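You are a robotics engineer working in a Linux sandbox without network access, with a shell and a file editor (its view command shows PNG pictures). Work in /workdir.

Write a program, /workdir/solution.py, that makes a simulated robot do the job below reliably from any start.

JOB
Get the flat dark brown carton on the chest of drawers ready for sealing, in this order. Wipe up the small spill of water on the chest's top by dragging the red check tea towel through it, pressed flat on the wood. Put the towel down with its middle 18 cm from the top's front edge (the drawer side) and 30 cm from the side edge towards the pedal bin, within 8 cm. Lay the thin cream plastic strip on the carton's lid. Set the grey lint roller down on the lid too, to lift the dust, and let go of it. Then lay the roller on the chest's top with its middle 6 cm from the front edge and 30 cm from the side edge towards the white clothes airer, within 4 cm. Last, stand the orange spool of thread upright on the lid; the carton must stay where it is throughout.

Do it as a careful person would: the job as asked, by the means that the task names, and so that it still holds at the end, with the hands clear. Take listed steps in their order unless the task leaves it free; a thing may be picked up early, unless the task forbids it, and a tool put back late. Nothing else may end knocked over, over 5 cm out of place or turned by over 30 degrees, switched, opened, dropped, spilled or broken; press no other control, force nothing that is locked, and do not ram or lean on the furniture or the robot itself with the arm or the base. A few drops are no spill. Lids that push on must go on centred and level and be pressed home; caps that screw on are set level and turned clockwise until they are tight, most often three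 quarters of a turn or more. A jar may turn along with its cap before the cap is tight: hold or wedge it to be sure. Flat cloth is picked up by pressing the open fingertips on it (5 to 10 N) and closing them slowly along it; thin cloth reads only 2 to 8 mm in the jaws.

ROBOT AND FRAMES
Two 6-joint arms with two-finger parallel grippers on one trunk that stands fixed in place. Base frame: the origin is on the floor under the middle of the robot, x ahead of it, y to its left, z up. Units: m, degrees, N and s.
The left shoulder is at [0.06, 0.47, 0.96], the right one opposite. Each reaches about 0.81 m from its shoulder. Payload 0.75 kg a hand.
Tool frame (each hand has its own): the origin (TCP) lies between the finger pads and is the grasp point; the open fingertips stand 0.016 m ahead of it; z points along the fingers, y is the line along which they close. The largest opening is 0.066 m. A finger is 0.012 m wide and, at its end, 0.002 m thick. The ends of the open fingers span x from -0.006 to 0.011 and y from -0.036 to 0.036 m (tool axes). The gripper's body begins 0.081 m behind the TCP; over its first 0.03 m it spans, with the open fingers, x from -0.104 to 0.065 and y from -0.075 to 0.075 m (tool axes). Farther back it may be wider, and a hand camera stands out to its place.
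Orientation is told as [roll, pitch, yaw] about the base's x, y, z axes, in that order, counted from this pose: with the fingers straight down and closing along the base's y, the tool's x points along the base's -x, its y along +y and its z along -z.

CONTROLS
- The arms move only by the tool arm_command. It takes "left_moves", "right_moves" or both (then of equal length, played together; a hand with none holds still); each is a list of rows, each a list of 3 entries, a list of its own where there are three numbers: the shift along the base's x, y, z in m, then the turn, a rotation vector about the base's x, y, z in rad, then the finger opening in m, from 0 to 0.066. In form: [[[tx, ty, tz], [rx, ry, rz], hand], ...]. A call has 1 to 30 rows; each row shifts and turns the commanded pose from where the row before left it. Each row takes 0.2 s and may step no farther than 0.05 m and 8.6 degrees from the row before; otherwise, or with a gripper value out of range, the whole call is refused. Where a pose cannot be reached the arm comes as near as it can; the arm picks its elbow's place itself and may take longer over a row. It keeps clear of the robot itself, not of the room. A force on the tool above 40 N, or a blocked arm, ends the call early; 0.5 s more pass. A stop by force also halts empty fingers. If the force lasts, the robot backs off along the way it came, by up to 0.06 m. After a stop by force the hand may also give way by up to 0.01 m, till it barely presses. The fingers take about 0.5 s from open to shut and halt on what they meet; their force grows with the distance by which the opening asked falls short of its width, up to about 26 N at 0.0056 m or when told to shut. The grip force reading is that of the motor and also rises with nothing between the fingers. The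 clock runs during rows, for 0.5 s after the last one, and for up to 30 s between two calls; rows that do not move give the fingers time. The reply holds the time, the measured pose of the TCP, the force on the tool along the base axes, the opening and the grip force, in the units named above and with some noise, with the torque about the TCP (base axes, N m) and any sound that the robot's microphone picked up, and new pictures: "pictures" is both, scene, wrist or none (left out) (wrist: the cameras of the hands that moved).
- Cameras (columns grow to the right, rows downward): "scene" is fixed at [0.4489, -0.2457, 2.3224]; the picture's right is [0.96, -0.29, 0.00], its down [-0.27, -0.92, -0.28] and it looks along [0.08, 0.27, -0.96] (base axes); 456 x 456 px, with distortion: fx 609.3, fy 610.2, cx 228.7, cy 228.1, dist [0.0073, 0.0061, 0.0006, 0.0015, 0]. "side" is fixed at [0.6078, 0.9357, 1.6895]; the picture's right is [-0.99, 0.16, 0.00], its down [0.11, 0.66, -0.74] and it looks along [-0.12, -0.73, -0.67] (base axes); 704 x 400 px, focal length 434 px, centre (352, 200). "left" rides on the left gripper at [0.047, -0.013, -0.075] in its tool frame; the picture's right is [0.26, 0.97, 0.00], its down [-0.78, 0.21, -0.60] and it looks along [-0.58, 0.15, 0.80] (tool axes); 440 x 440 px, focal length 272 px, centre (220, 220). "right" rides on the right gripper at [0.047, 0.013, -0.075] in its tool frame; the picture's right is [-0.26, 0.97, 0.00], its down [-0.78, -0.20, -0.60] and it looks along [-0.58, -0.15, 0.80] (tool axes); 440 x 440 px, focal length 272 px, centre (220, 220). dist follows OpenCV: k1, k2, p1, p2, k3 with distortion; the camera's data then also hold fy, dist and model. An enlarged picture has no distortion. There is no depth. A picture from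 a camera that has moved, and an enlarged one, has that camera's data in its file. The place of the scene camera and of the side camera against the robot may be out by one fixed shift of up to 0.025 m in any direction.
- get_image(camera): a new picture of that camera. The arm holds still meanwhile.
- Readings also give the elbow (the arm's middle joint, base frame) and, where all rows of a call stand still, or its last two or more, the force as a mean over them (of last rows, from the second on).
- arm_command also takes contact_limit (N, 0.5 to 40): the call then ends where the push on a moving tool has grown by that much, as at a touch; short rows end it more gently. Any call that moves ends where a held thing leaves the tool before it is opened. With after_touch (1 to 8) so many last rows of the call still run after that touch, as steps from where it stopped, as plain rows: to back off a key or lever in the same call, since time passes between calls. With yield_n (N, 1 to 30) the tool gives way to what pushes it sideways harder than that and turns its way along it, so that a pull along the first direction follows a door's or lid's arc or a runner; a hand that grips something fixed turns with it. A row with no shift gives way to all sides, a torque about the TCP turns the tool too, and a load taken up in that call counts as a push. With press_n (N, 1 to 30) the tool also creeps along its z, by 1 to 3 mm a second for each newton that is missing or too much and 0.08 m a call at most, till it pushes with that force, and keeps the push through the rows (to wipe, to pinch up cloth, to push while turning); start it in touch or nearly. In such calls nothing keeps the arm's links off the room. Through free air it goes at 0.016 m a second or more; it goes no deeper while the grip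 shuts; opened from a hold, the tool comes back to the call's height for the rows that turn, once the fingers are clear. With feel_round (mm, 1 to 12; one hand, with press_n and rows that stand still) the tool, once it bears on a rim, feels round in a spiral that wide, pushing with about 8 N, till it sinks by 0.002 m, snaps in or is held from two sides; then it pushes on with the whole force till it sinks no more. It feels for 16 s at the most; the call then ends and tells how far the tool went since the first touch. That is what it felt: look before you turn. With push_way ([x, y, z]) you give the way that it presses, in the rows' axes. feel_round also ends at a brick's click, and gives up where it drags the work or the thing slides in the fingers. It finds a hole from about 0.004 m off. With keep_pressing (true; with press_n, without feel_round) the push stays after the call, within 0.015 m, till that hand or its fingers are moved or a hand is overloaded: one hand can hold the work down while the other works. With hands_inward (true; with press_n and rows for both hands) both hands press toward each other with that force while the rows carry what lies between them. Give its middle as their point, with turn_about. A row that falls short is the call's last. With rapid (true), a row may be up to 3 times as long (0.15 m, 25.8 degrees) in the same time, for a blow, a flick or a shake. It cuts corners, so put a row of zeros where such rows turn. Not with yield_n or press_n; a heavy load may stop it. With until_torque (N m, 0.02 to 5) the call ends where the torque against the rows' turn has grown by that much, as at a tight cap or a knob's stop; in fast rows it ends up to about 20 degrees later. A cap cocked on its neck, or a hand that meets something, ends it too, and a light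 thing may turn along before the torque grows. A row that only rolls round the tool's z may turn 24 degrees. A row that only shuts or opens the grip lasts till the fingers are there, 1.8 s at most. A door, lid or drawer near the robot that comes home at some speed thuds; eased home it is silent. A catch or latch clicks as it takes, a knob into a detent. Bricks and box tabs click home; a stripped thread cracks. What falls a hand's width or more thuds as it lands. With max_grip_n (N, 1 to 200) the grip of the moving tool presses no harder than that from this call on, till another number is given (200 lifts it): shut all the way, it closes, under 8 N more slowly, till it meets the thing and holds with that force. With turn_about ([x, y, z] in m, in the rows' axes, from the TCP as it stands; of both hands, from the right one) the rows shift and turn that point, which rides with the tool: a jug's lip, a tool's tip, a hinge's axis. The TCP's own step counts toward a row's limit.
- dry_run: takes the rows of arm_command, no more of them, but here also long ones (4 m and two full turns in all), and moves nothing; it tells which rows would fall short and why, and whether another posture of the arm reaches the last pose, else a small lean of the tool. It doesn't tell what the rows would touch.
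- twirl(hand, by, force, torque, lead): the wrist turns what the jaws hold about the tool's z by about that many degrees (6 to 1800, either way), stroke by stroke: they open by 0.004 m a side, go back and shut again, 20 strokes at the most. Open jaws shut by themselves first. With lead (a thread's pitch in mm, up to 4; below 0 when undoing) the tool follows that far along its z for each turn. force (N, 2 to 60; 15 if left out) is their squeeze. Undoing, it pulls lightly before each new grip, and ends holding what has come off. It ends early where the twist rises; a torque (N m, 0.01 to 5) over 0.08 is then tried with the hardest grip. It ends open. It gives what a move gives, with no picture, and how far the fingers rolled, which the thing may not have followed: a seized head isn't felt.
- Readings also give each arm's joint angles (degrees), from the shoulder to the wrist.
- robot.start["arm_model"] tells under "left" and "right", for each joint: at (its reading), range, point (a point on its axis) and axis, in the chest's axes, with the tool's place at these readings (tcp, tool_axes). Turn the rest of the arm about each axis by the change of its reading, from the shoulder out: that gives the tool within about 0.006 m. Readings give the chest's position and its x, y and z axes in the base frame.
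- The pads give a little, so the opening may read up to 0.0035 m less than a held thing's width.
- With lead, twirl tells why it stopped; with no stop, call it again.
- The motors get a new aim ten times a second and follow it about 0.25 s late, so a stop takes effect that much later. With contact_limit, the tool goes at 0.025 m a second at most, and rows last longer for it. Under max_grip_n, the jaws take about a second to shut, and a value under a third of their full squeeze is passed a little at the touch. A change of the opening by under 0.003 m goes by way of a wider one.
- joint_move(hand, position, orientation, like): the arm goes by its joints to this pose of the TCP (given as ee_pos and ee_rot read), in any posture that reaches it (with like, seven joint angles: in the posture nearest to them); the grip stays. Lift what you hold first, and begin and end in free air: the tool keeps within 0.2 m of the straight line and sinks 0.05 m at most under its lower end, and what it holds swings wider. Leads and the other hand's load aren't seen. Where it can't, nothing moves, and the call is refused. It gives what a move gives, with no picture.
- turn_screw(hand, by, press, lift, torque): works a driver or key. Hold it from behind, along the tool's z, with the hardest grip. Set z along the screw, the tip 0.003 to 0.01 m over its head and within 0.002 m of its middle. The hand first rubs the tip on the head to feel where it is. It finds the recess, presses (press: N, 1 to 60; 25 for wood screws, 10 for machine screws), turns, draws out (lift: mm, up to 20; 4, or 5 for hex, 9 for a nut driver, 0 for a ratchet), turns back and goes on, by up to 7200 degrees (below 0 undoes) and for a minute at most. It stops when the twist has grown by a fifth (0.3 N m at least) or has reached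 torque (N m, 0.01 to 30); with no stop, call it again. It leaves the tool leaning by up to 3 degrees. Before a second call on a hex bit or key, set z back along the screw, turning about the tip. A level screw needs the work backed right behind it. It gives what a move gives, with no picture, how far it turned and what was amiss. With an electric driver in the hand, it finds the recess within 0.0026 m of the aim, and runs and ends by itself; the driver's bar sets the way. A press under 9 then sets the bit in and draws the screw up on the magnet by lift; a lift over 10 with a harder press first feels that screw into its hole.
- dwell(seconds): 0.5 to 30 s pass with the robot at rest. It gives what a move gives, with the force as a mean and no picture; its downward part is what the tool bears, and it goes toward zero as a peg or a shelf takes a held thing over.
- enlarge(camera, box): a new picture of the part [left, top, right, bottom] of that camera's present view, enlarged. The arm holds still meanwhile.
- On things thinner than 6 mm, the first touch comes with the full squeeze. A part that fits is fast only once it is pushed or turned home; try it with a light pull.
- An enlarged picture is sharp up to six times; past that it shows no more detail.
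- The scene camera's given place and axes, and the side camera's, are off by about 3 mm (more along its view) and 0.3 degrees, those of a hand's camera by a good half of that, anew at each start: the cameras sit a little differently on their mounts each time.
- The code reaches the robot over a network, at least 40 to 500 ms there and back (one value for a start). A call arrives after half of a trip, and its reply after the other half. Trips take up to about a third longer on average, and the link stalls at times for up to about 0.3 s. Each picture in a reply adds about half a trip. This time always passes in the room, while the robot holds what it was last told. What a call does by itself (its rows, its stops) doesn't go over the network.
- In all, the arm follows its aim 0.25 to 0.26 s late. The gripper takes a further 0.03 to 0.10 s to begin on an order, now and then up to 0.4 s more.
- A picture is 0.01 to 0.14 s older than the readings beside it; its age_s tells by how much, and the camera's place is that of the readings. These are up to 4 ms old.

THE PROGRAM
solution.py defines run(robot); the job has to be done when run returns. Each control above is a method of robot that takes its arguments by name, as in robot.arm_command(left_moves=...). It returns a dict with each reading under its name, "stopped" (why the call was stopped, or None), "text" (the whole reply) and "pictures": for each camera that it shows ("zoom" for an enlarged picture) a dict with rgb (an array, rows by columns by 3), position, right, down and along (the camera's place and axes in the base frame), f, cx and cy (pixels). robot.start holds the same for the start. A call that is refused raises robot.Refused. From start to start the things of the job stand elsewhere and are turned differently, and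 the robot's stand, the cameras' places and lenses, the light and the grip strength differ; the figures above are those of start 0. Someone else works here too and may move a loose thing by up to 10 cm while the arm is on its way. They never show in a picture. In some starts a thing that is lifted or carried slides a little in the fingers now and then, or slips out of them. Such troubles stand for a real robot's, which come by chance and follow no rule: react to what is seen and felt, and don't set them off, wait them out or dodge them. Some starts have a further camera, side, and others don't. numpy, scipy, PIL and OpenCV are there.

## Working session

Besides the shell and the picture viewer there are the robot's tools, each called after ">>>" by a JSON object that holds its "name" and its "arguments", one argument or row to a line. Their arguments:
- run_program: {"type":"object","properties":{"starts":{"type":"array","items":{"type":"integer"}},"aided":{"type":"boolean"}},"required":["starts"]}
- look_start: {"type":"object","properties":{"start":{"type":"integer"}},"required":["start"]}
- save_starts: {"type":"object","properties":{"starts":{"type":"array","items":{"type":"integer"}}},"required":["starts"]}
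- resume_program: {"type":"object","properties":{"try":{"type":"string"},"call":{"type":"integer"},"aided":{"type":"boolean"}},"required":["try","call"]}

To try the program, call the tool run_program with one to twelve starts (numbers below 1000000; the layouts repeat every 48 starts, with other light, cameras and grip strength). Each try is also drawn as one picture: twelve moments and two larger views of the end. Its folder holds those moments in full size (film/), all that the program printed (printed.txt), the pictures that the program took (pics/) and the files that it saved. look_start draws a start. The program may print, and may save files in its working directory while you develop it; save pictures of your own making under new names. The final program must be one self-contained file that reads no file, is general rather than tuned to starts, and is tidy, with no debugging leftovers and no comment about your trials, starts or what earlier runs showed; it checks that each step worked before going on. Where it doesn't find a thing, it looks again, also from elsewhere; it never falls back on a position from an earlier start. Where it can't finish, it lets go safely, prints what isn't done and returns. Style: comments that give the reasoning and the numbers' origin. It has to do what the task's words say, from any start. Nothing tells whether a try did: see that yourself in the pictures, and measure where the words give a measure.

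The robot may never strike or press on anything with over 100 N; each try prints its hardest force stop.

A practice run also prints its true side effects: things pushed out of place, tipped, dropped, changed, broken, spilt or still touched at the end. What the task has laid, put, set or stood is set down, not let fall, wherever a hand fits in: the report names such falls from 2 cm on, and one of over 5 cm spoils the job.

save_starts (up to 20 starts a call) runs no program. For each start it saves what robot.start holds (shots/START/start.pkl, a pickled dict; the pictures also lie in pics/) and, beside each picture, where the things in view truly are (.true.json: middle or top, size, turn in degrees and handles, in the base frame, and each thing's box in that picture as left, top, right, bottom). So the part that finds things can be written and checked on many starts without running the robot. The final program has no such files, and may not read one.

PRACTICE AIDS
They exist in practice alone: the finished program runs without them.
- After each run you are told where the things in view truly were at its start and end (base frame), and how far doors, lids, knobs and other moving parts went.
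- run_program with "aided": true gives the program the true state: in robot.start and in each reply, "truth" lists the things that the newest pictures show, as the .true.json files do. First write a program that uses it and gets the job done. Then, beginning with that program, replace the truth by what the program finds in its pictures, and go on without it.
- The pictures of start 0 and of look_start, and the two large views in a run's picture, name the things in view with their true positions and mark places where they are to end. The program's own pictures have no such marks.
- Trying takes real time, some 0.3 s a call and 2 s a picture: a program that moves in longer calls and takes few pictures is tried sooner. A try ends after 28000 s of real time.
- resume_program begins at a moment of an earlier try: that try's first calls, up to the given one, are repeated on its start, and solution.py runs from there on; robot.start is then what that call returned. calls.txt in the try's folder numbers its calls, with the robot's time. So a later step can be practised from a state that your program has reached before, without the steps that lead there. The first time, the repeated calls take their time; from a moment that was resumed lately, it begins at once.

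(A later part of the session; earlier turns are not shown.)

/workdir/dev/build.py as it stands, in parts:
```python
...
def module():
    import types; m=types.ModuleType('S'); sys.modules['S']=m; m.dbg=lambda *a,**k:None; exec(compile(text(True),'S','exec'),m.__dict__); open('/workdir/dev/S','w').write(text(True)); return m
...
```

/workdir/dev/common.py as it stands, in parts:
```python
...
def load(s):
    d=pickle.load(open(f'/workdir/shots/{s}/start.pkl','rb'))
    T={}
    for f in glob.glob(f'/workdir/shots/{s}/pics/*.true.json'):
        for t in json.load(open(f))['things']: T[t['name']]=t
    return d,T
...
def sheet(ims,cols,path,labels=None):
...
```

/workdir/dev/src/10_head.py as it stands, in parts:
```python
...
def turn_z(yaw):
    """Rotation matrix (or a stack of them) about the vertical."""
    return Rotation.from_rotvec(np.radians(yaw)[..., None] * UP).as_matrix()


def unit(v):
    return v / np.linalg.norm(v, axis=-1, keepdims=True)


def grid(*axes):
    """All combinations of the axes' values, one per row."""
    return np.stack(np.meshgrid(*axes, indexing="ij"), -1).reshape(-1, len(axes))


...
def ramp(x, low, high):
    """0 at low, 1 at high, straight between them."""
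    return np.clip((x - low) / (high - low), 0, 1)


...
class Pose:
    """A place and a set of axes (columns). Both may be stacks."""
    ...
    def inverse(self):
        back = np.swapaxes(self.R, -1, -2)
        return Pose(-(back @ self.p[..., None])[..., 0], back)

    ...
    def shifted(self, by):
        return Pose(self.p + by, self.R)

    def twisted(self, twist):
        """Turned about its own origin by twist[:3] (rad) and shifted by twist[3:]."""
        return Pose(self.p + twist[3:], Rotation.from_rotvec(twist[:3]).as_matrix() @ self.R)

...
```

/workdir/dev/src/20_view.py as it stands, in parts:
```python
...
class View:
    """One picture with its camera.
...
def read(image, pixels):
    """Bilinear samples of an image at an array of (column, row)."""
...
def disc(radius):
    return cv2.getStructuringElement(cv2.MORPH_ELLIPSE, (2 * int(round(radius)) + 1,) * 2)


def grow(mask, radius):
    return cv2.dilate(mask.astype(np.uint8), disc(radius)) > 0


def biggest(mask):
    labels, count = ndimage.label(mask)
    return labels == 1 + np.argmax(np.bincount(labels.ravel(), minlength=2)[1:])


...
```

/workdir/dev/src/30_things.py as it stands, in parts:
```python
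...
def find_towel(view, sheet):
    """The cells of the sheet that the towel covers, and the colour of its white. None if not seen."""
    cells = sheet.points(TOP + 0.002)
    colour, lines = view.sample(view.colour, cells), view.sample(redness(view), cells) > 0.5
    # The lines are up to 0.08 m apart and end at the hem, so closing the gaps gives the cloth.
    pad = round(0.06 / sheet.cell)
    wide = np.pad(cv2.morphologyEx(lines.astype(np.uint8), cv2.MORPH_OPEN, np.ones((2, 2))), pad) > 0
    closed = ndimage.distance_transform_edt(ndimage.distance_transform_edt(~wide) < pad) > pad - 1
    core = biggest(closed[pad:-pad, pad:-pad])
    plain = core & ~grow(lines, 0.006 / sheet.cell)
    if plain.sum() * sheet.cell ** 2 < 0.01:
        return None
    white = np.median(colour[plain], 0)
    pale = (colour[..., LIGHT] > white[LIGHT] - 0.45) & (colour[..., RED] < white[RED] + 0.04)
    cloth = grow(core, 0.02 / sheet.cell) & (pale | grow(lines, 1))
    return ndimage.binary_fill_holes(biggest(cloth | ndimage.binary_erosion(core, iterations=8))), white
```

```bash
cd /workdir/dev; timeout 500 python t_things.py
```

```text
 0 tw [1. 4.] 0.105 | car 0.62   0.3  -1.7  0.0 | rol 0.39   1.7  -1.2  1.4 | str 0.70  -0.8   2.8 -1.0 | spo 0.62  -1.2   0.8 up 4.8
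 1 tw [4. 6.] 0.112 | car 0.75   0.2   0.3 -0.4 | rol 0.70  -1.2  -1.7 -0.6 | str 0.72  -3.5  -3.7  0.5 | spo 0.35  -8.5 -14.3 up 4.8
 2 tw [-2. -4.] 0.112 | car 0.70   0.7   0.0 -0.4 | rol 0.58  -1.0  -1.5 -0.0 | str 0.62  -2.5   0.0 -1.0 | spo 0.85  -4.0  -2.0 up 4.4
 3 tw [1. 9.] 0.124 | car 0.66   3.5   4.0 -0.6 | rol 0.42   1.8  -1.7 -0.6 | str 0.90   0.8   0.0  0.0 | spo 0.51  -7.0 -16.3 LIE 4.1
 4 tw [14. -0.] 0.108 | car 0.74  -1.2   0.3 -0.0 | rol 0.50  -0.5  -0.7 -0.4 | str 0.66  -4.5  -1.5  1.0 | spo 0.76  -4.7  -4.0 up 4.2
 5 tw [ 3. -9.] 0.108 | car 0.60   3.0   2.0 -0.0 | rol 0.27 118.8 -196.7 -76.6 | str 0.90   2.3   3.0  1.0 | spo 0.84   3.0   1.3 up 4.1
 6 tw [8. 7.] 0.101 | car 0.69   0.3   0.3 -0.4 | rol 0.54   1.5   6.8 -1.8 | str 0.69  -2.5   0.8 -0.5 | spo 0.69  -3.7  -1.8 up 4.7
 7 tw [-1.  7.] 0.127 | car 0.74   0.7   3.3  0.3 | rol 0.40   1.3   7.0 -1.6 | str 0.44 405.0 214.5  3.5 | spo 0.42  -1.5  -9.7 up 4.1
 8 tw [0. 3.] 0.128 | car 0.75  -0.5  -1.7 -0.2 | rol 0.66  -0.3  -3.5 -0.2 | str 0.62  -2.7  -4.2 -1.0 | spo 0.63  -1.8  -7.0 up 4.3
 9 tw [2. 0.] 0.125 | car 0.71   1.5  -0.2  0.2 | rol 0.60  -1.0  -0.2 -0.4 | str 0.50   0.5   0.5 -0.0 | spo 0.53   2.7  -3.0 up 3.9
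10 tw [6. 7.] 0.102 | car 0.64   3.8   1.0 -0.0 | rol 0.58   0.5   0.3 -0.2 | str 0.54   0.5  -4.0  0.0 | spo 0.77   1.8  -5.8 up 4.0
11 tw [5. 8.] 0.103 | car 0.71   1.2   2.5  0.3 | rol 0.63   0.2  -1.7  0.4 | str 0.53   0.8  -3.0  0.5 | spo 0.64   0.5  -5.5 up 3.9
12 tw [-1.  6.] 0.124 | car 0.74   0.8   4.5  0.2 | rol 0.60   1.0   6.3 -0.8 | str 0.55   0.3  -7.5  0.5 | spo 0.38  -5.0 -17.3 up 3.9
13 tw [0. 7.] 0.099 | car 0.66  -1.2  -1.2  0.4 | rol 0.65  -1.8  -2.0  0.6 | str 0.53   2.5  -1.2  1.0 | spo 0.71   3.5  -4.2 up 4.9
14 tw [1. 3.] 0.127 | car 0.73   1.7   0.3  0.0 | rol 0.72   0.0   6.5 -0.4 | str 0.71  -4.0   0.0  0.0 | spo 0.54  -4.2  -2.8 up 4.0
15 tw [-1.  4.] 0.107 | car 0.72  -0.5  -0.5  0.0 | rol 0.50  -1.0   4.8 -1.4 | str 0.82  -4.5   0.5 -1.0 | spo 0.86  -6.3  -1.7 up 4.5
16 tw [ 2. -2.] 0.119 | car 0.72  -0.5  -0.5 -0.2 | rol 0.63  -1.7   6.5  0.6 | str 0.62  -4.2  -3.2  0.0 | spo 0.61  -6.2  -5.8 up 4.2
17 tw [2. 2.] 0.129 | car 0.66  -0.7  -0.2  0.0 | rol 0.53   0.3   5.0 -1.2 | str 0.54  -1.5   1.8 -0.0 | spo 0.43  -2.0  -3.0 up 3.9
18 tw [-2.  0.] 0.111 | car 0.70   2.7   3.0 -0.4 | rol 0.34   2.5   4.8 -2.4 | str 0.70  -0.2   2.3 -0.5 | spo 0.84  -2.3  -1.7 up 4.5
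19 tw [4. 8.] 0.104 | car 0.68  -0.3   0.3  0.5 | rol 0.72  -0.5   2.0  0.4 | str 0.53  -0.2   0.0  0.5 | spo 0.66   0.3  -4.0 up 4.5
20 tw [  2. -15.] 0.119 | car 0.66  -0.7   1.0 -0.2 | rol 0.28  67.0 209.3 81.8 | str 0.88  -1.0   4.8 -1.0 | spo 0.80  -2.7   4.0 up 4.2
21 tw [-2.  1.] 0.111 | car 0.76   0.3   0.3  0.0 | rol 0.47  -3.0   0.3  2.2 | str 0.63  -3.2  -1.7  0.5 | spo 0.62  -3.2  -5.3 up 4.6
22 tw [-1. -9.] 0.117 | car 0.72  -1.2   1.3 -0.3 | rol 0.40   0.7   8.8 -3.2 | str 0.82  -3.5   3.0 -1.5 | spo 0.66  -4.7   1.0 up 4.0
23 tw [-3. -7.] 0.119 | car 0.56  -0.5   1.8 -0.0 | rol 0.63  -0.3   0.3 -0.4 | str 0.69  -2.2   2.5 -0.0 | spo 0.47  -1.5  -0.5 up 4.4
24 tw [5. 7.] 0.103 | car 0.69  -0.8  -0.2  0.0 | rol 0.61  -1.5   1.5  0.4 | str 0.53  -1.8   0.8 -0.0 | spo 0.60  -2.5  -3.2 up 5.1
25 tw [-1. -9.] 0.117 | car 0.62  -0.5   0.8 -0.1 | rol 0.61  -1.0   8.3 -0.2 | str 0.75  -1.7   3.3 -0.5 | spo 0.52  -2.5   0.7 up 4.2
26 tw [0. 2.] 0.131 | car 0.66   1.0  -0.5  0.0 | rol 0.66  -1.3   6.0  0.4 | str 0.81  -1.0  -1.7 -2.0 | spo 0.51   1.5  -2.3 up 3.9
27 tw [3. 4.] 0.128 | car 0.65   1.8  -1.0  0.2 | rol 0.41   0.7   4.0 -2.0 | str 0.47  -1.0  -3.2  1.0 | spo 0.64  -0.5  -5.2 up 4.1
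28 tw [1. 2.] 0.130 | car 0.64  -1.5   1.8  0.3 | rol 0.34   5.5  32.3  0.4 | str 0.89   0.5   3.3 -0.0 | spo 0.61   1.0   1.8 up 4.6
29 tw [-3.  5.] 0.109 | car 0.56   1.5   0.8  0.4 | rol 0.49   0.0   3.8 -2.0 | str 0.53 385.5 337.3 -1.0 | spo 0.52  -0.7  -2.0 up 4.4
30 tw [ 1. -9.] 0.116 | car 0.67   0.3   0.5  0.0 | rol 0.54  -1.7   4.8  0.0 | str 0.80  -1.7   3.0 -0.0 | spo 0.71  -1.7   1.3 up 4.7
31 tw [4. 3.] 0.114 | car 0.63   2.2   0.3  0.0 | rol 0.66   0.8  -3.7 -1.0 | str 0.68   0.3  -5.7  0.5 | spo 0.60   0.0  -7.8 up 4.6
32 tw [1. 2.] 0.128 | car 0.74  -2.5   1.3  0.1 | rol 0.55   0.5   5.3 -0.4 | str 0.39  -4.0  21.5 -1.5 | spo 0.57  -4.2  -4.0 up 3.8
33 tw [3. 5.] 0.118 | car 0.81   0.5  -1.0  0.0 | rol 0.40  -2.8   2.0  1.8 | str 0.75  -2.5  -4.2  0.5 | spo 0.53  -3.0  -5.5 up 4.0
34 tw [ 6. 20.] 0.109 | car 0.68   2.5   3.3  0.5 | rol 0.56  -0.8  -4.2 -0.2 | str 0.86   1.0  -2.7 -0.0 | spo 0.44  -4.0  -9.5 LIE 4.9
35 tw [-1.  6.] 0.107 | car 0.63   1.0   7.0  0.1 | rol 0.75   2.7   2.0  0.2 | str 0.83   3.3   7.5 -0.5 | spo 0.75   5.3   4.0 up 4.5
```

View /workdir/v/t.png

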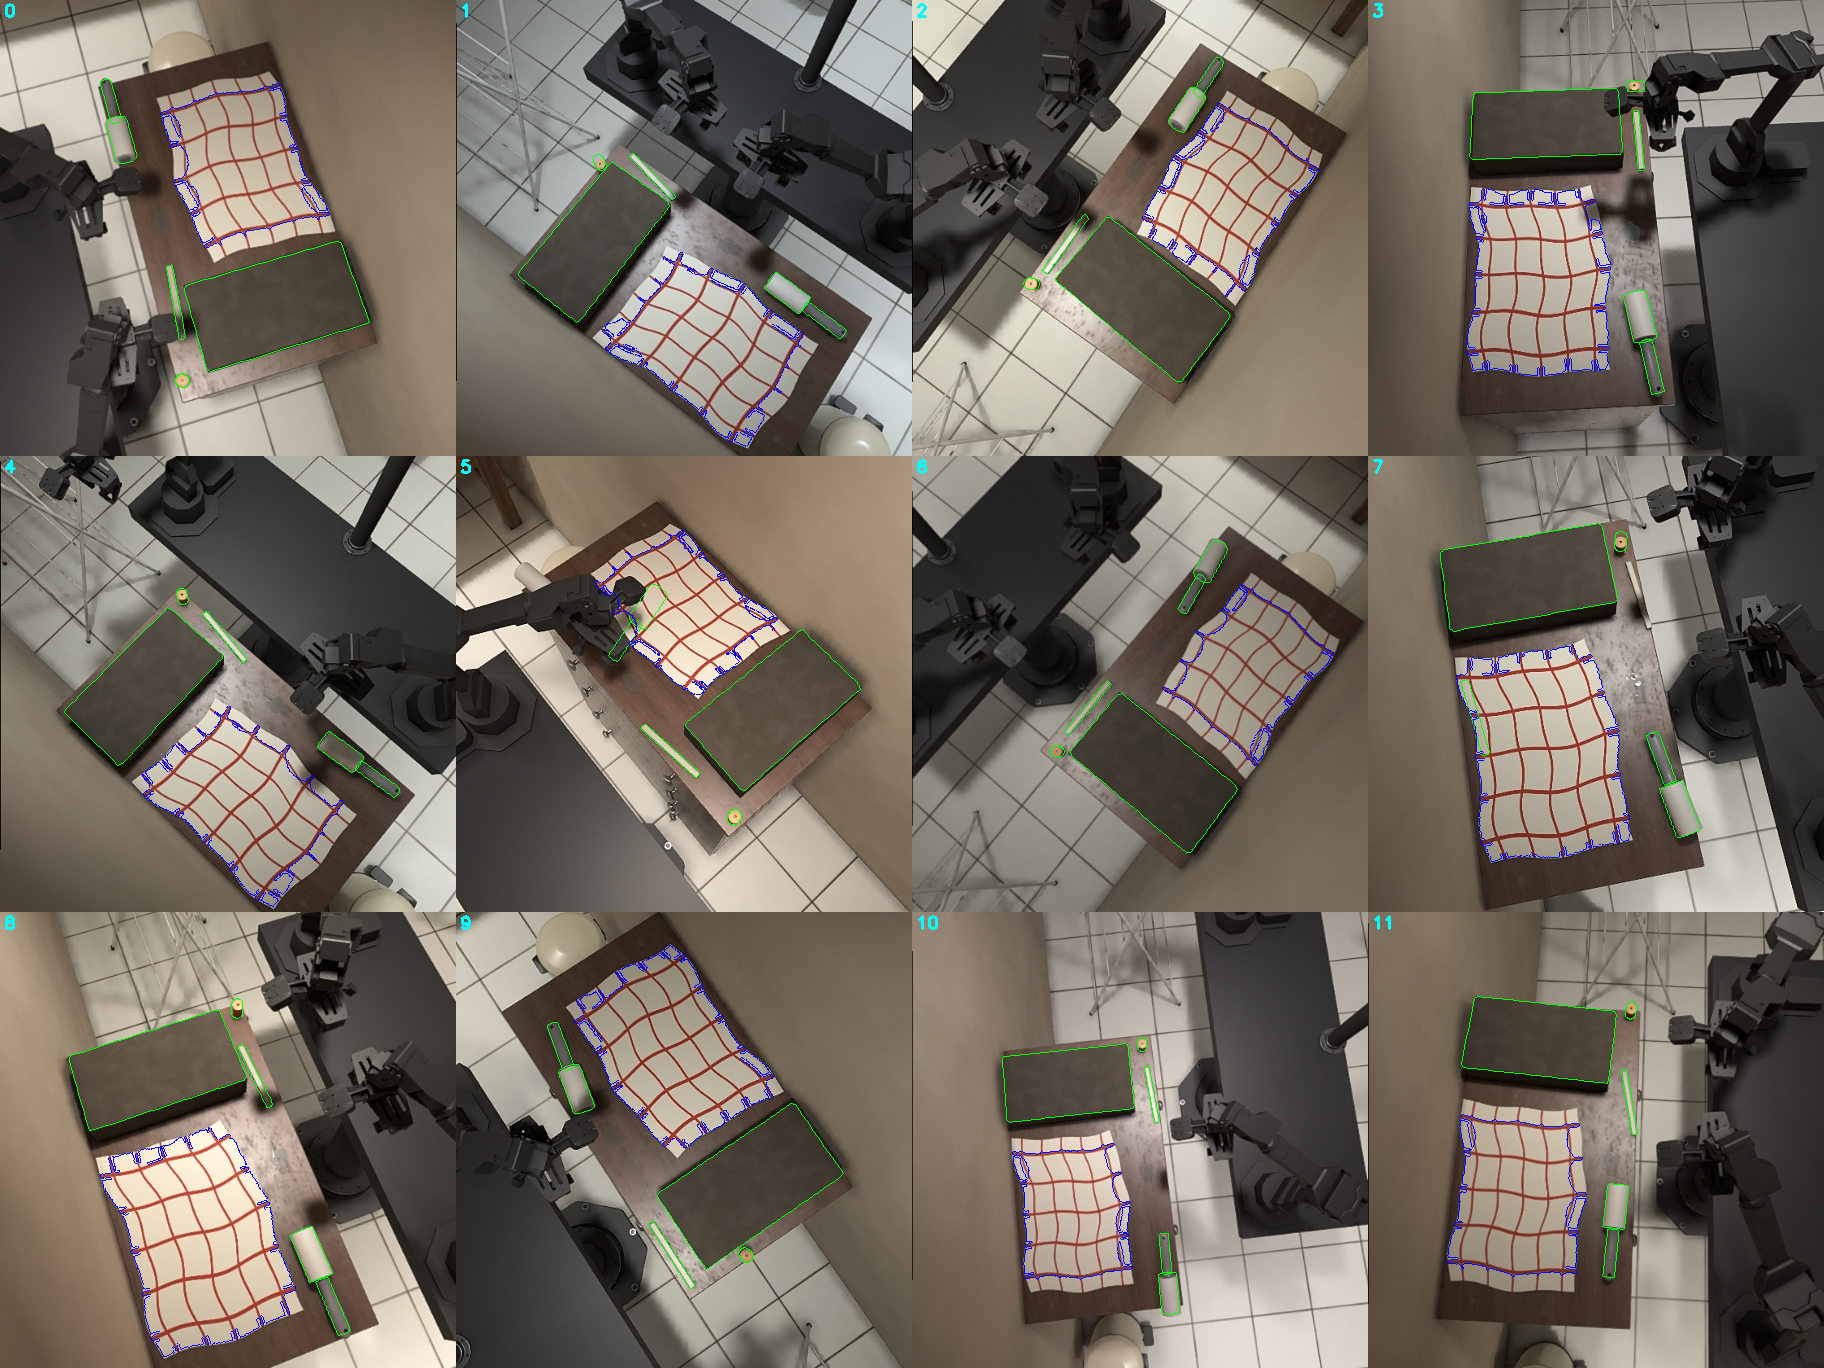

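```bash
cd /workdir; head -14 runs/005_start1/log.txt | cut -c1-190; grep -v '^   ' runs/006_start11/log.txt | cut -c1-200 | head -24; grep -n "stop\|Stop" runs/00[34]_start*/log.txt runs/003*/printed.txt 2>/dev/null | grep -v "stop=None" | cut -c1-330 | head
```

```text
park       t=2.1 uvz=[-0.1293 -0.5218  0.2549] err=[4.7 1.2 4.9] [0.5 0.1 0.1] F=[9.7, 2.2, 10.3] gap=0.066 gf=0.1 reach=0.477 stop=None real=4
park       t=4.4 uvz=[-0.1317  0.323   0.2557] err=[2.3 0.  5.7] [-0.6  0.2 -0.1] F=[7.7, -2.2, 8.9] gap=0.066 gf=0.1 reach=0.477 stop=None real=8
via        t=6.1 uvz=[-0.1333  0.3256  0.2165] err=[0.7 2.6 6.5] [-0.8  0.8  0.2] F=[8.1, -2.3, 9.4] gap=0.066 gf=0.0 reach=0.440 stop=None real=14
pose       t=8.4 uvz=[0.0975 0.2381 0.1235] err=[-4.9  5.4  4.9] [-0.8  1.4  0.4] F=[-13.7, 5.7, -5.7] gap=0.066 gf=0.1 reach=0.522 stop=None real=20
pose       t=10.4 uvz=[0.059  0.0532 0.1621] err=[-3.4  5.   2.4] [-0.6  1.3 -0.5] F=[-12.0, 10.5, -6.7] gap=0.066 gf=0.0 reach=0.548 stop=None real=24
pose       t=11.6 uvz=[0.1031 0.0183 0.1629] err=[-4.5  2.9  5.6] [-0.6  0.7 -0.9] F=[-4.6, 2.6, 1.0] gap=0.066 gf=0.1 reach=0.547 stop=None real=28
pose       t=13.2 uvz=[0.1063 0.0165 0.124 ] err=[-1.3  1.1 -3.3] [-0.1  1.2 -0.6] F=[8.0, -7.3, 6.1] gap=0.066 gf=0.1 reach=0.530 stop=None real=31
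pose       t=14.6 uvz=[ 0.0879 -0.046   0.1342] err=[-2.8  7.1  0. ] [ 0.1  0.9 -0.3] F=[-12.8, 13.6, -6.2] gap=0.066 gf=0.1 reach=0.544 stop=None real=35
pose       t=16.8 uvz=[0.0547 0.1607 0.1216] err=[ 2.2 -1.9 -5.2] [-0.6  1.6 -0.2] F=[14.9, -8.8, 3.6] gap=0.066 gf=0.0 reach=0.515 stop=None real=40
pose       t=18.6 uvz=[0.1896 0.2387 0.1559] err=[-6.5  2.1  2.4] [-0.6  0.9 -0.5] F=[-15.4, 4.4, -7.4] gap=0.066 gf=0.1 reach=0.546 stop=None real=44
pose       t=20.2 uvz=[0.194  0.2385 0.1208] err=[-2.1  1.9 -2.7] [-0.6  1.2 -0.4] F=[10.1, -3.1, 6.9] gap=0.066 gf=0.0 reach=0.529 stop=None real=48
pose       t=23.0 uvz=[ 0.0527 -0.0386  0.1693] err=[-2.7  5.2  1.1] [-0.4  1.  -0.4] F=[-12.0, 14.5, -9.9] gap=0.066 gf=0.0 reach=0.546 stop=None real=54
pose       t=24.9 uvz=[0.025  0.1155 0.1514] err=[ 1.8 -2.7 -5.2] [-0.3  1.9 -0.1] F=[14.9, -12.6, 6.6] gap=0.066 gf=0.1 reach=0.536 stop=None real=59
pose       t=27.1 uvz=[ 0.089  -0.0709  0.1478] err=[-2.9  7.3 -0.7] [ 0.6  1.7 -0.3] F=[-12.6, 14.4, -6.3] gap=0.066 gf=0.0 reach=0.546 stop=None real=63
rise       t=0.9 uvz=[-0.1462 -0.1899  0.208 ] err=[-0.1  0.1  0. ] [0. 0. 0.] F=[-1.6, 0.2, -0.6] gap=0.0657 gf=0.1 reach=0.554 stop=None real=2
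park       t=3.8 uvz=[-0.2987 -0.2377  0.2003] err=[1.3 2.3 0.3] [-0.5  0.9 -0.5] F=[2.8, 12.0, 8.1] gap=0.0657 gf=0.0 reach=0.485 stop=None real=7
rise       t=4.8 uvz=[-0.1216  0.0343  0.208 ] err=[-0.1  0.3  0.4] [ 0.1 -0.  -0. ] F=[-3.8, 6.7, -7.1] gap=0.0661 gf=0.0 reach=0.597 stop=None real=9
park       t=7.5 uvz=[-0.299   0.1371  0.2026] err=[ 1.  -2.9  2.6] [0.5 1.1 0.5] F=[2.7, -14.2, 9.5] gap=0.0661 gf=0.0 reach=0.487 stop=None real=14
-42.46145540160121 40
over       t=11.9 uvz=[ 0.1455 -0.0327  0.0871] err=[-4.5  2.3 -2.9] [ 0.   1.2 -0.9] F=[-17.8, 15.3, -5.8] gap=0.0601 gf=0.0 reach=0.586 stop=None real=25
down       t=13.6 uvz=[ 0.1715 -0.0533  0.047 ] err=[-18.5  11.7  -3. ] [ 0.7  1.8 -0.5] F=[-0.6, -0.3, -0.4] gap=0.0601 gf=0.1 reach=0.605 stop=None real=28
touch      t=15.3 uvz=[ 0.1725 -0.0531  0.0363] err=[-17.5  11.9  20.3] [-1.  -0.6 -1. ] F=[-11.3, 9.0, 0.0] gap=0.0594 gf=0.1 reach=0.593 stop=None real=34
press      t=17.2 uvz=[ 0.1717 -0.0522  0.0161] err=[-18.3  12.8   0.1] [-0.6  0.3 -0.8] F=[7.4, -6.9, 8.3] gap=0.0599 gf=0.1 reach=0.589 stop=None real=41
pinch      t=20.4 uvz=[ 0.177  -0.0499  0.011 ] err=[ 5.3  2.3 -5.1] [-1.4 -0.6 -0.4] F=[7.4, -4.5, 11.5] gap=0.0001 gf=14.8 reach=0.586 stop=None real=56
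drag       t=24.0 uvz=[0.0651 0.0116 0.0126] err=[ 3.1 -3.4  1.6] [-2.  -0.3  0.3] F=[17.4, -14.4, 13.1] gap=0.0001 gf=14.5 reach=0.541 stop=None real=76
wipe       t=27.6 uvz=[0.0573 0.0083 0.0124] err=[ -4.7 -11.7   1.4] [-2.9 -0.3 -0.5] F=[14.4, -16.9, 19.5] gap=0.0001 gf=14.3 reach=0.536 stop=None real=91
back       t=30.8 uvz=[ 0.1598 -0.0436  0.0107] err=[-5.2 -3.6 -0.3] [-2.1 -0.6 -0.7] F=[-15.8, 15.1, 9.5] gap=0.0001 gf=14.9 reach=0.568 stop=None real=104
unload     t=32.0 uvz=[ 0.1599 -0.0434  0.011 ] err=[  0.1   0.2 -14.7] [-1.5 -0.  -0.8] F=[-17.7, 15.3, 0.9] gap=0.0001 gf=14.7 reach=0.571 stop=None real=109
open       t=33.9 uvz=[ 0.1574 -0.0481  0.0139] err=[ -2.4  -4.5 -11.8] [-1.6 -0.5 -1.5] F=[-14.4, 9.6, 3.3] gap=0.0391 gf=0.0 reach=0.572 stop=None real=115
rise       t=35.3 uvz=[ 0.1588 -0.0426  0.0938] err=[ -1.    1.  -56.2] [ 0.3  1.6 -0.9] F=[-7.3, 7.0, -1.9] gap=0.0403 gf=0.1 reach=0.605 stop=None real=118
park       t=38.6 uvz=[-0.2956  0.138   0.1572] err=[  4.4  -2.  -42.8] [-0.1  0.8  0.2] F=[2.7, -12.8, 7.7] gap=0.0403 gf=0.1 reach=0.449 stop=None real=123
runs/003_start0/printed.txt:3:{'stopped': None, 'text': '4.14 times; it has an f, cx and cy of its own', '4.14 times; it has an f, cx and cy of its own': '', 'truth': [{'name': 'red check tea towel', 'centre': [0.632, 0.302, 0.951], 'corners': [[0.482, 0.523, 0.951], [0.502, 0.079, 0.951], [0.794, 0.069, 0.951], [0.774, 0.513, 0
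runs/003_start0/printed.txt:5:{'stopped': None, 'text': '4.14 times; it has an f, cx and cy of its own', '4.14 times; it has an f, cx and cy of its own': '', 'truth': [{'name': 'red check tea towel', 'centre': [0.632, 0.302, 0.951], 'corners': [[0.482, 0.523, 0.951], [0.502, 0.079, 0.951], [0.794, 0.069, 0.951], [0.774, 0.513, 0
runs/003_start0/printed.txt:7:{'stopped': None, 'text': '4.14 times; it has an f, cx and cy of its own', '4.14 times; it has an f, cx and cy of its own': '', 'truth': [{'name': 'red check tea towel', 'centre': [0.632, 0.302, 0.951], 'corners': [[0.482, 0.523, 0.951], [0.502, 0.079, 0.951], [0.794, 0.069, 0.951], [0.774, 0.513, 0
runs/003_start0/printed.txt:42:{'stopped': None, 'text': 'left hand would fall short: row 1 (row 1: the arm is stretched; short by 0.226 m and 0.0 degrees; no clear posture reaches the last pose from here)', 'left hand would fall short': 'row 1 (row 1: the arm is stretched; short by 0.226 m and 0.0 degrees; no clear posture reac
```

```bash
cd /workdir/dev; python - <<'E'
p='src/30_things.py'; t=open(p).read()
a=t.index("    pale = (colour"); 
t=t[:a]+'''    # Beyond the outermost lines, the hem is what is light and not the colour of glaring wood.
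    pale = (colour[..., LIGHT] > white[LIGHT] - 0.55) & (colour[..., RED] < white[RED] + 0.04)
    cloth = np.uint8(core | grow(core, 0.025 / sheet.cell) & pale)
    cloth = cv2.morphologyEx(cv2.morphologyEx(cloth, cv2.MORPH_CLOSE, disc(2)), cv2.MORPH_OPEN, disc(4))
    return ndimage.binary_fill_holes(biggest(cloth > 0)), white

'''
open(p,'w').write(t)
E
cat > src/50_arm.py <<'E'

# ------------------------------------------------------------------ the arms
# From the robot's description and its arm model.
SHOULDER = {"left": np.array([0.06, 0.47, 0.96]), "right": np.array([0.06, -0.47, 0.96])}
UPPER_ARM, FOREARM, HAND = 0.306, 0.30, 0.20
DOWN = np.diag([-1.0, 1.0, -1.0])          # fingers straight down, closing along y
OPEN, TIP = 0.066, 0.016
# At this height the fingertips pass 0.035 m over the roller lying on the lid, the highest thing there is.
TRAVEL = LID + 0.051 + TIP + 0.035


def tool_axes(yaw, tilt, lean=0):
    """Fingers tilted forward along the heading `yaw`, then leaning sideways about that heading."""
    angles = np.stack(np.broadcast_arrays(yaw, lean, -np.asarray(tilt)), -1)
    return Rotation.from_euler("ZXY", angles, degrees=True).as_matrix() @ DOWN


def heading(vector):
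    return np.degrees(np.arctan2(vector[..., 1], vector[..., 0]))


def angle_about(axis, a, b):
    return np.degrees(np.arctan2(np.sum(np.cross(a, b) * axis, -1), np.sum(a * b, -1)))


class Posture:
    """How an arm stands, elbow up, to have its tool at a pose (or at a stack of them)."""

    def __init__(self, side, pose):
        self.shoulder, self.fingers, self.jaws = SHOULDER[side], pose.R[..., 2], pose.R[..., 1]
        self.wrist = pose.p - HAND * self.fingers
        to_wrist = self.wrist - self.shoulder
        self.reach = np.linalg.norm(to_wrist, axis=-1)
        out = unit(to_wrist * (1, 1, 0))
        cosine = (UPPER_ARM ** 2 + self.reach ** 2 - FOREARM ** 2) / (2 * UPPER_ARM * self.reach)
        rise = (np.arcsin(to_wrist[..., 2] / self.reach) + np.arccos(np.clip(cosine, -1, 1)))[..., None]
        self.elbow = self.shoulder + UPPER_ARM * (np.cos(rise) * out + np.sin(rise) * UP)
        self.forearm = unit(self.wrist - self.elbow)
        self.hinge = np.cross(UP, out)
        self.wrist_hinge = unit(np.cross(self.forearm, self.fingers))

    def cost(self):
        """0 for an easy posture, over 100 for one that the arm cannot take.

        The wrist gets 0.606 m from the shoulder at most, bends 126 degrees and rolls 175. Towards
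        full stretch the joints' friction reads as 20 to 30 N, close to the force that stops a call.
        """
        bend = angle_about(self.wrist_hinge, self.forearm, self.fingers)
        twist = np.abs(angle_about(self.forearm, self.hinge, self.wrist_hinge))
        roll = np.abs(angle_about(self.fingers, self.wrist_hinge, self.jaws))
        beyond = (self.reach > 0.596) | (self.reach < 0.2) | (bend > 121) | (bend < 18) | (twist > 110) | (roll > 163)
        return (8 * ramp(self.reach, 0.5, 0.596) ** 3 + (twist / 60) ** 2 + (roll / 130) ** 2
                + 2 * ramp(bend, 108, 121) + 2 * ramp(bend, 40, 18) + 1000 * beyond)

    def errors(self, tcp):
        """The twist of the tool for a unit of each error: the six joints' zeros, then a shift of the frame.

        The units are the spreads of these errors: the light wrist joints are off by degrees, and
        the scene camera, which sets the frame, by up to 0.025 m.
        """
        axes = np.array([UP, self.hinge, self.hinge, self.forearm, self.wrist_hinge, self.fingers])
        points = np.array([self.shoulder, self.shoulder, self.elbow, self.wrist, self.wrist, self.wrist])
        joints = np.hstack([axes, np.cross(axes, tcp - points)]).T * np.radians([1, 0.6, 0.6, 3, 2, 2.5])
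        return np.hstack([joints, np.vstack([np.zeros((3, 3)), np.diag([0.015, 0.015, 0.004])])])


def glide(side, start, end, count):
    """`count` poses on the straight way from start to end, and the cost of the worst posture among them.

    The hand swings about the vertical, so that what it holds stays level, and takes the way round
    that its wrist allows.
    """
    share = np.arange(1, count + 1)[:, None] / count
    turn = Rotation.from_matrix(end.R @ start.R.T).as_quat(canonical=True)
    yaw = 2 * np.degrees(np.arctan2(turn[2], turn[3]))
    rest = Rotation.from_matrix(turn_z(-yaw) @ end.R @ start.R.T).as_rotvec()
    ways = []
    for swing in [yaw] + [yaw - 360 * np.sign(yaw)] * int(abs(yaw) > 30):
        axes = turn_z(share[:, 0] * swing) @ Rotation.from_rotvec(share * rest).as_matrix() @ start.R
        poses = Pose(start.p + share * (end.p - start.p), axes)
        posture = Posture(side, poses)
        wraps = np.abs(np.diff(angle_about(posture.fingers, posture.wrist_hinge, posture.jaws))) > 180
        cost = posture.cost()
        ways.append((poses, cost.max() + cost.mean() / 10 + 5000 * wraps.any() + abs(swing) / 360))
    return min(ways, key=lambda way: way[1])


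def raised(pose, height):
    """The pose drawn back along its fingers until it is at least that high."""
    back = np.maximum(height - pose.p[..., 2], 0) / np.maximum(-pose.R[..., 2, 2], 0.5)
    return pose.shifted(-back[..., None] * pose.R[..., 2])


class Arm:
    """One arm, moved by its true pose.

    Every move is reckoned from where the hand is, not from where it was told to be. The soft joints'
    sag is thus carried along, and their friction can only make a move fall short, which `settle` mends.
    """

    def __init__(self, robot, side):
        self.robot, self.side = robot, side
        self.sightings, self.errors = [], np.zeros(9)
        self.opening, self.parked = OPEN, False
        self.note(robot.start)

    def note(self, reply):
        self.reply = reply
        axes = Rotation.from_euler("xyz", reply[self.side + "_ee_rot"], degrees=True).as_matrix() @ DOWN
        self.reading = Pose(np.array(reply[self.side + "_ee_pos"], float), axes)
        self.gap = reply[self.side + "_finger_gap"]

    def error(self, pose):
        return Posture(self.side, pose).errors(pose.p) @ self.errors

    @property
    def pose(self):
        return self.reading.twisted(self.error(self.reading))

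    def view(self):
        """The hand camera's picture of the last reply, seen from the hand's true pose."""
        return View(self.reply["pictures"][self.side], self.pose @ self.reading.inverse())

    def follow(self, *goals, speed=0.15, opening=None, pause=0, **options):
        """Goes through the goals on straight ways, at `speed` m/s or less. Returns why it stopped early, if it did."""
        last, rows = self.reading, []
        for goal in goals:
            aim = goal.twisted(-self.error(goal.twisted(-self.error(goal))))
            trial = glide(self.side, last, aim, 24)[0]
            turn = Rotation.from_matrix(trial.R[1] @ trial.R[0].T).magnitude() * 24
            # A row takes 0.2 s and may turn 8.6 degrees.
            count = int(max(np.linalg.norm(aim.p - last.p) / (0.2 * speed), np.degrees(turn) / 7.5)) + 1
            way = glide(self.side, last, aim, count)[0] if count > 3 else glide(self.side, last, aim, 12)[0][12 // count - 1::12 // count]
            for k in range(count):
                rows.append([(way.p[k] - last.p).tolist(), Rotation.from_matrix(way.R[k] @ last.R.T).as_rotvec().tolist()])
                last = way[k]
        rows += [[[0, 0, 0], [0, 0, 0]]] * pause
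        openings = np.linspace(self.opening, self.opening if opening is None else opening, len(rows) + 1)[1:]
        rows = [row + [float(gap)] for row, gap in zip(rows, openings)]
        self.opening, self.parked = openings[-1], False
        pictures = options.pop("pictures", "none")
        while rows:
            part, rows = rows[:30], rows[30:]
            self.note(self.robot.arm_command(**{self.side + "_moves": part}, **options,
                                             pictures="none" if rows else pictures))
            dbg('move', self, goals[-1] if goals else None, len(part), options)  #DBG
            if self.reply["stopped"]:
                return self.reply["stopped"]
        return None

    def settle(self, goal, within, tries=4, **options):
        """Goes to the goal and corrects until the hand is within that distance of it. Tells whether it is."""
        for _ in range(tries):
            self.follow(goal, **options)
            if np.linalg.norm(self.pose.p - goal.p) < within:
                return True
        return False

    def travel(self, goal, **options):
        """Takes the hand up, across above everything on the chest and down along its fingers to the goal."""
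        if self.pose.p[2] < TRAVEL - 0.02:
            self.settle(raised(self.pose, TRAVEL + 0.01), 0.02, tries=2)
        over = raised(goal, TRAVEL)
        if over.p[2] > goal.p[2] + 0.01:
            self.follow(over, speed=0.22)
        self.follow(goal, speed=0.22 if over.p[2] <= goal.p[2] + 0.01 else 0.12, **options)

    def park(self):
        """Takes the hand over the robot's own platform, out of the scene camera's way."""
        if not self.parked:
            way = np.sign(SHOULDER[self.side][1])
            self.travel(Pose(np.array([0.1, 0.19 * way, 1.15]), tool_axes(-80 * way, 0)), opening=OPEN)
            self.parked = True

    def learn(self, twist, weight):
        """Takes in one measured error of the hand's pose, with its information matrix, and refits the arm's errors."""
        self.sightings.append((Posture(self.side, self.reading).errors(self.reading.p), twist, weight))
        normal = np.eye(9) + sum(J.T @ W @ J for J, _, W in self.sightings)
        self.errors = np.linalg.solve(normal, sum(J.T @ W @ x for J, x, W in self.sightings))


def gripper(gap):
    """Points on the outside of the hand (tool axes) for an opening, or for an array of openings.

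    The fingers taper from 0.027 m thick to their tips; behind them come the rail, the camera on
    +x, a bracket on -x and the wrist.
    """
    finger = np.array([[x, y, z] for z, half, y in ((TIP, 0.006, 0.002), (0, 0.008, 0.01), (-0.017, 0.013, 0.019),
                                                    (-0.034, 0.019, 0.027), (-0.054, 0.028, 0.027))
                       for x in (-half, half)])
    body = np.vstack([grid((-0.03, 0.03), (-0.076, -0.04, 0, 0.04, 0.076), (-0.072,)), grid((0.065,), (-0.035, 0, 0.035), (-0.078, -0.11)),
                      grid((-0.104,), (-0.03, 0.03), (-0.10,)), grid((-0.15,), (-0.03, 0.03), (-0.12,)),
                      grid((-0.045, 0.045), (-0.045, 0.045), (-0.14, -0.2))])
    fingers = finger + np.asarray(gap)[..., None, None] / 2 * np.array([0, 1, 0])
    return np.concatenate([fingers, fingers * (1, -1, 1), np.broadcast_to(body, fingers.shape[:-2] + body.shape)], -2)

E
cat > t_arm.py <<'E'
from common import *; import build; S=build.module()
from errmodel import jac
for s in range(4):
    d,T=load(s)
    for h in('left','right'):
        a=S.Arm(type('R',(),{'start':d}),h); P=S.Posture(h,a.reading)
        print(d[h+'_joint angles'],S.angle_about(P.forearm,P.hinge,P.wrist_hinge).round(1),S.angle_about(P.wrist_hinge,P.forearm,P.fingers).round(1),S.angle_about(P.fingers,P.wrist_hinge,P.jaws).round(1),(P.elbow-d[h+'_elbow']).round(3),P.cost().round(1))
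E
python t_arm.py | tail -8
```

```text
[49.2, 3.0, 0.0, 67.3, 0.0, 110.3, 49.1] 0.0 110.3 -49.2 [-0.001 -0.001  0.002] 0.9
[60.8, 31.7, 0.0, 23.2, 0.0, 124.3, 60.8] -0.0 124.1 60.8 [-0.002 -0.001  0.004] 1010.2
[60.4, 26.2, 0.0, 32.7, 0.0, 121.7, 60.4] 0.1 121.7 -60.4 [ 0.    -0.001 -0.001] 1010.1
[59.7, 13.7, 0.0, 52.6, 0.2, 114.3, 59.6] 0.1 114.3 59.6 [-0.001  0.     0.001] 3.9
[60.4, 25.0, 0.0, 34.9, 0.0, 120.8, 60.3] 0.0 120.7 -60.3 [0.001 0.    0.001] 9.5
[59.7, 13.5, 0.0, 52.8, 0.0, 114.2, 59.6] -0.0 114.2 59.7 [0.003 0.001 0.   ] 3.8
[0.1, -19.2, 0.0, 90.9, -0.1, 108.9, 0.1] 0.1 108.9 -0.1 [0.001 0.001 0.   ] 0.1
[21.6, -15.0, 0.0, 86.7, -0.1, 108.7, 21.5] -0.2 108.7 21.5 [ 0.002  0.    -0.   ] 0.1
```

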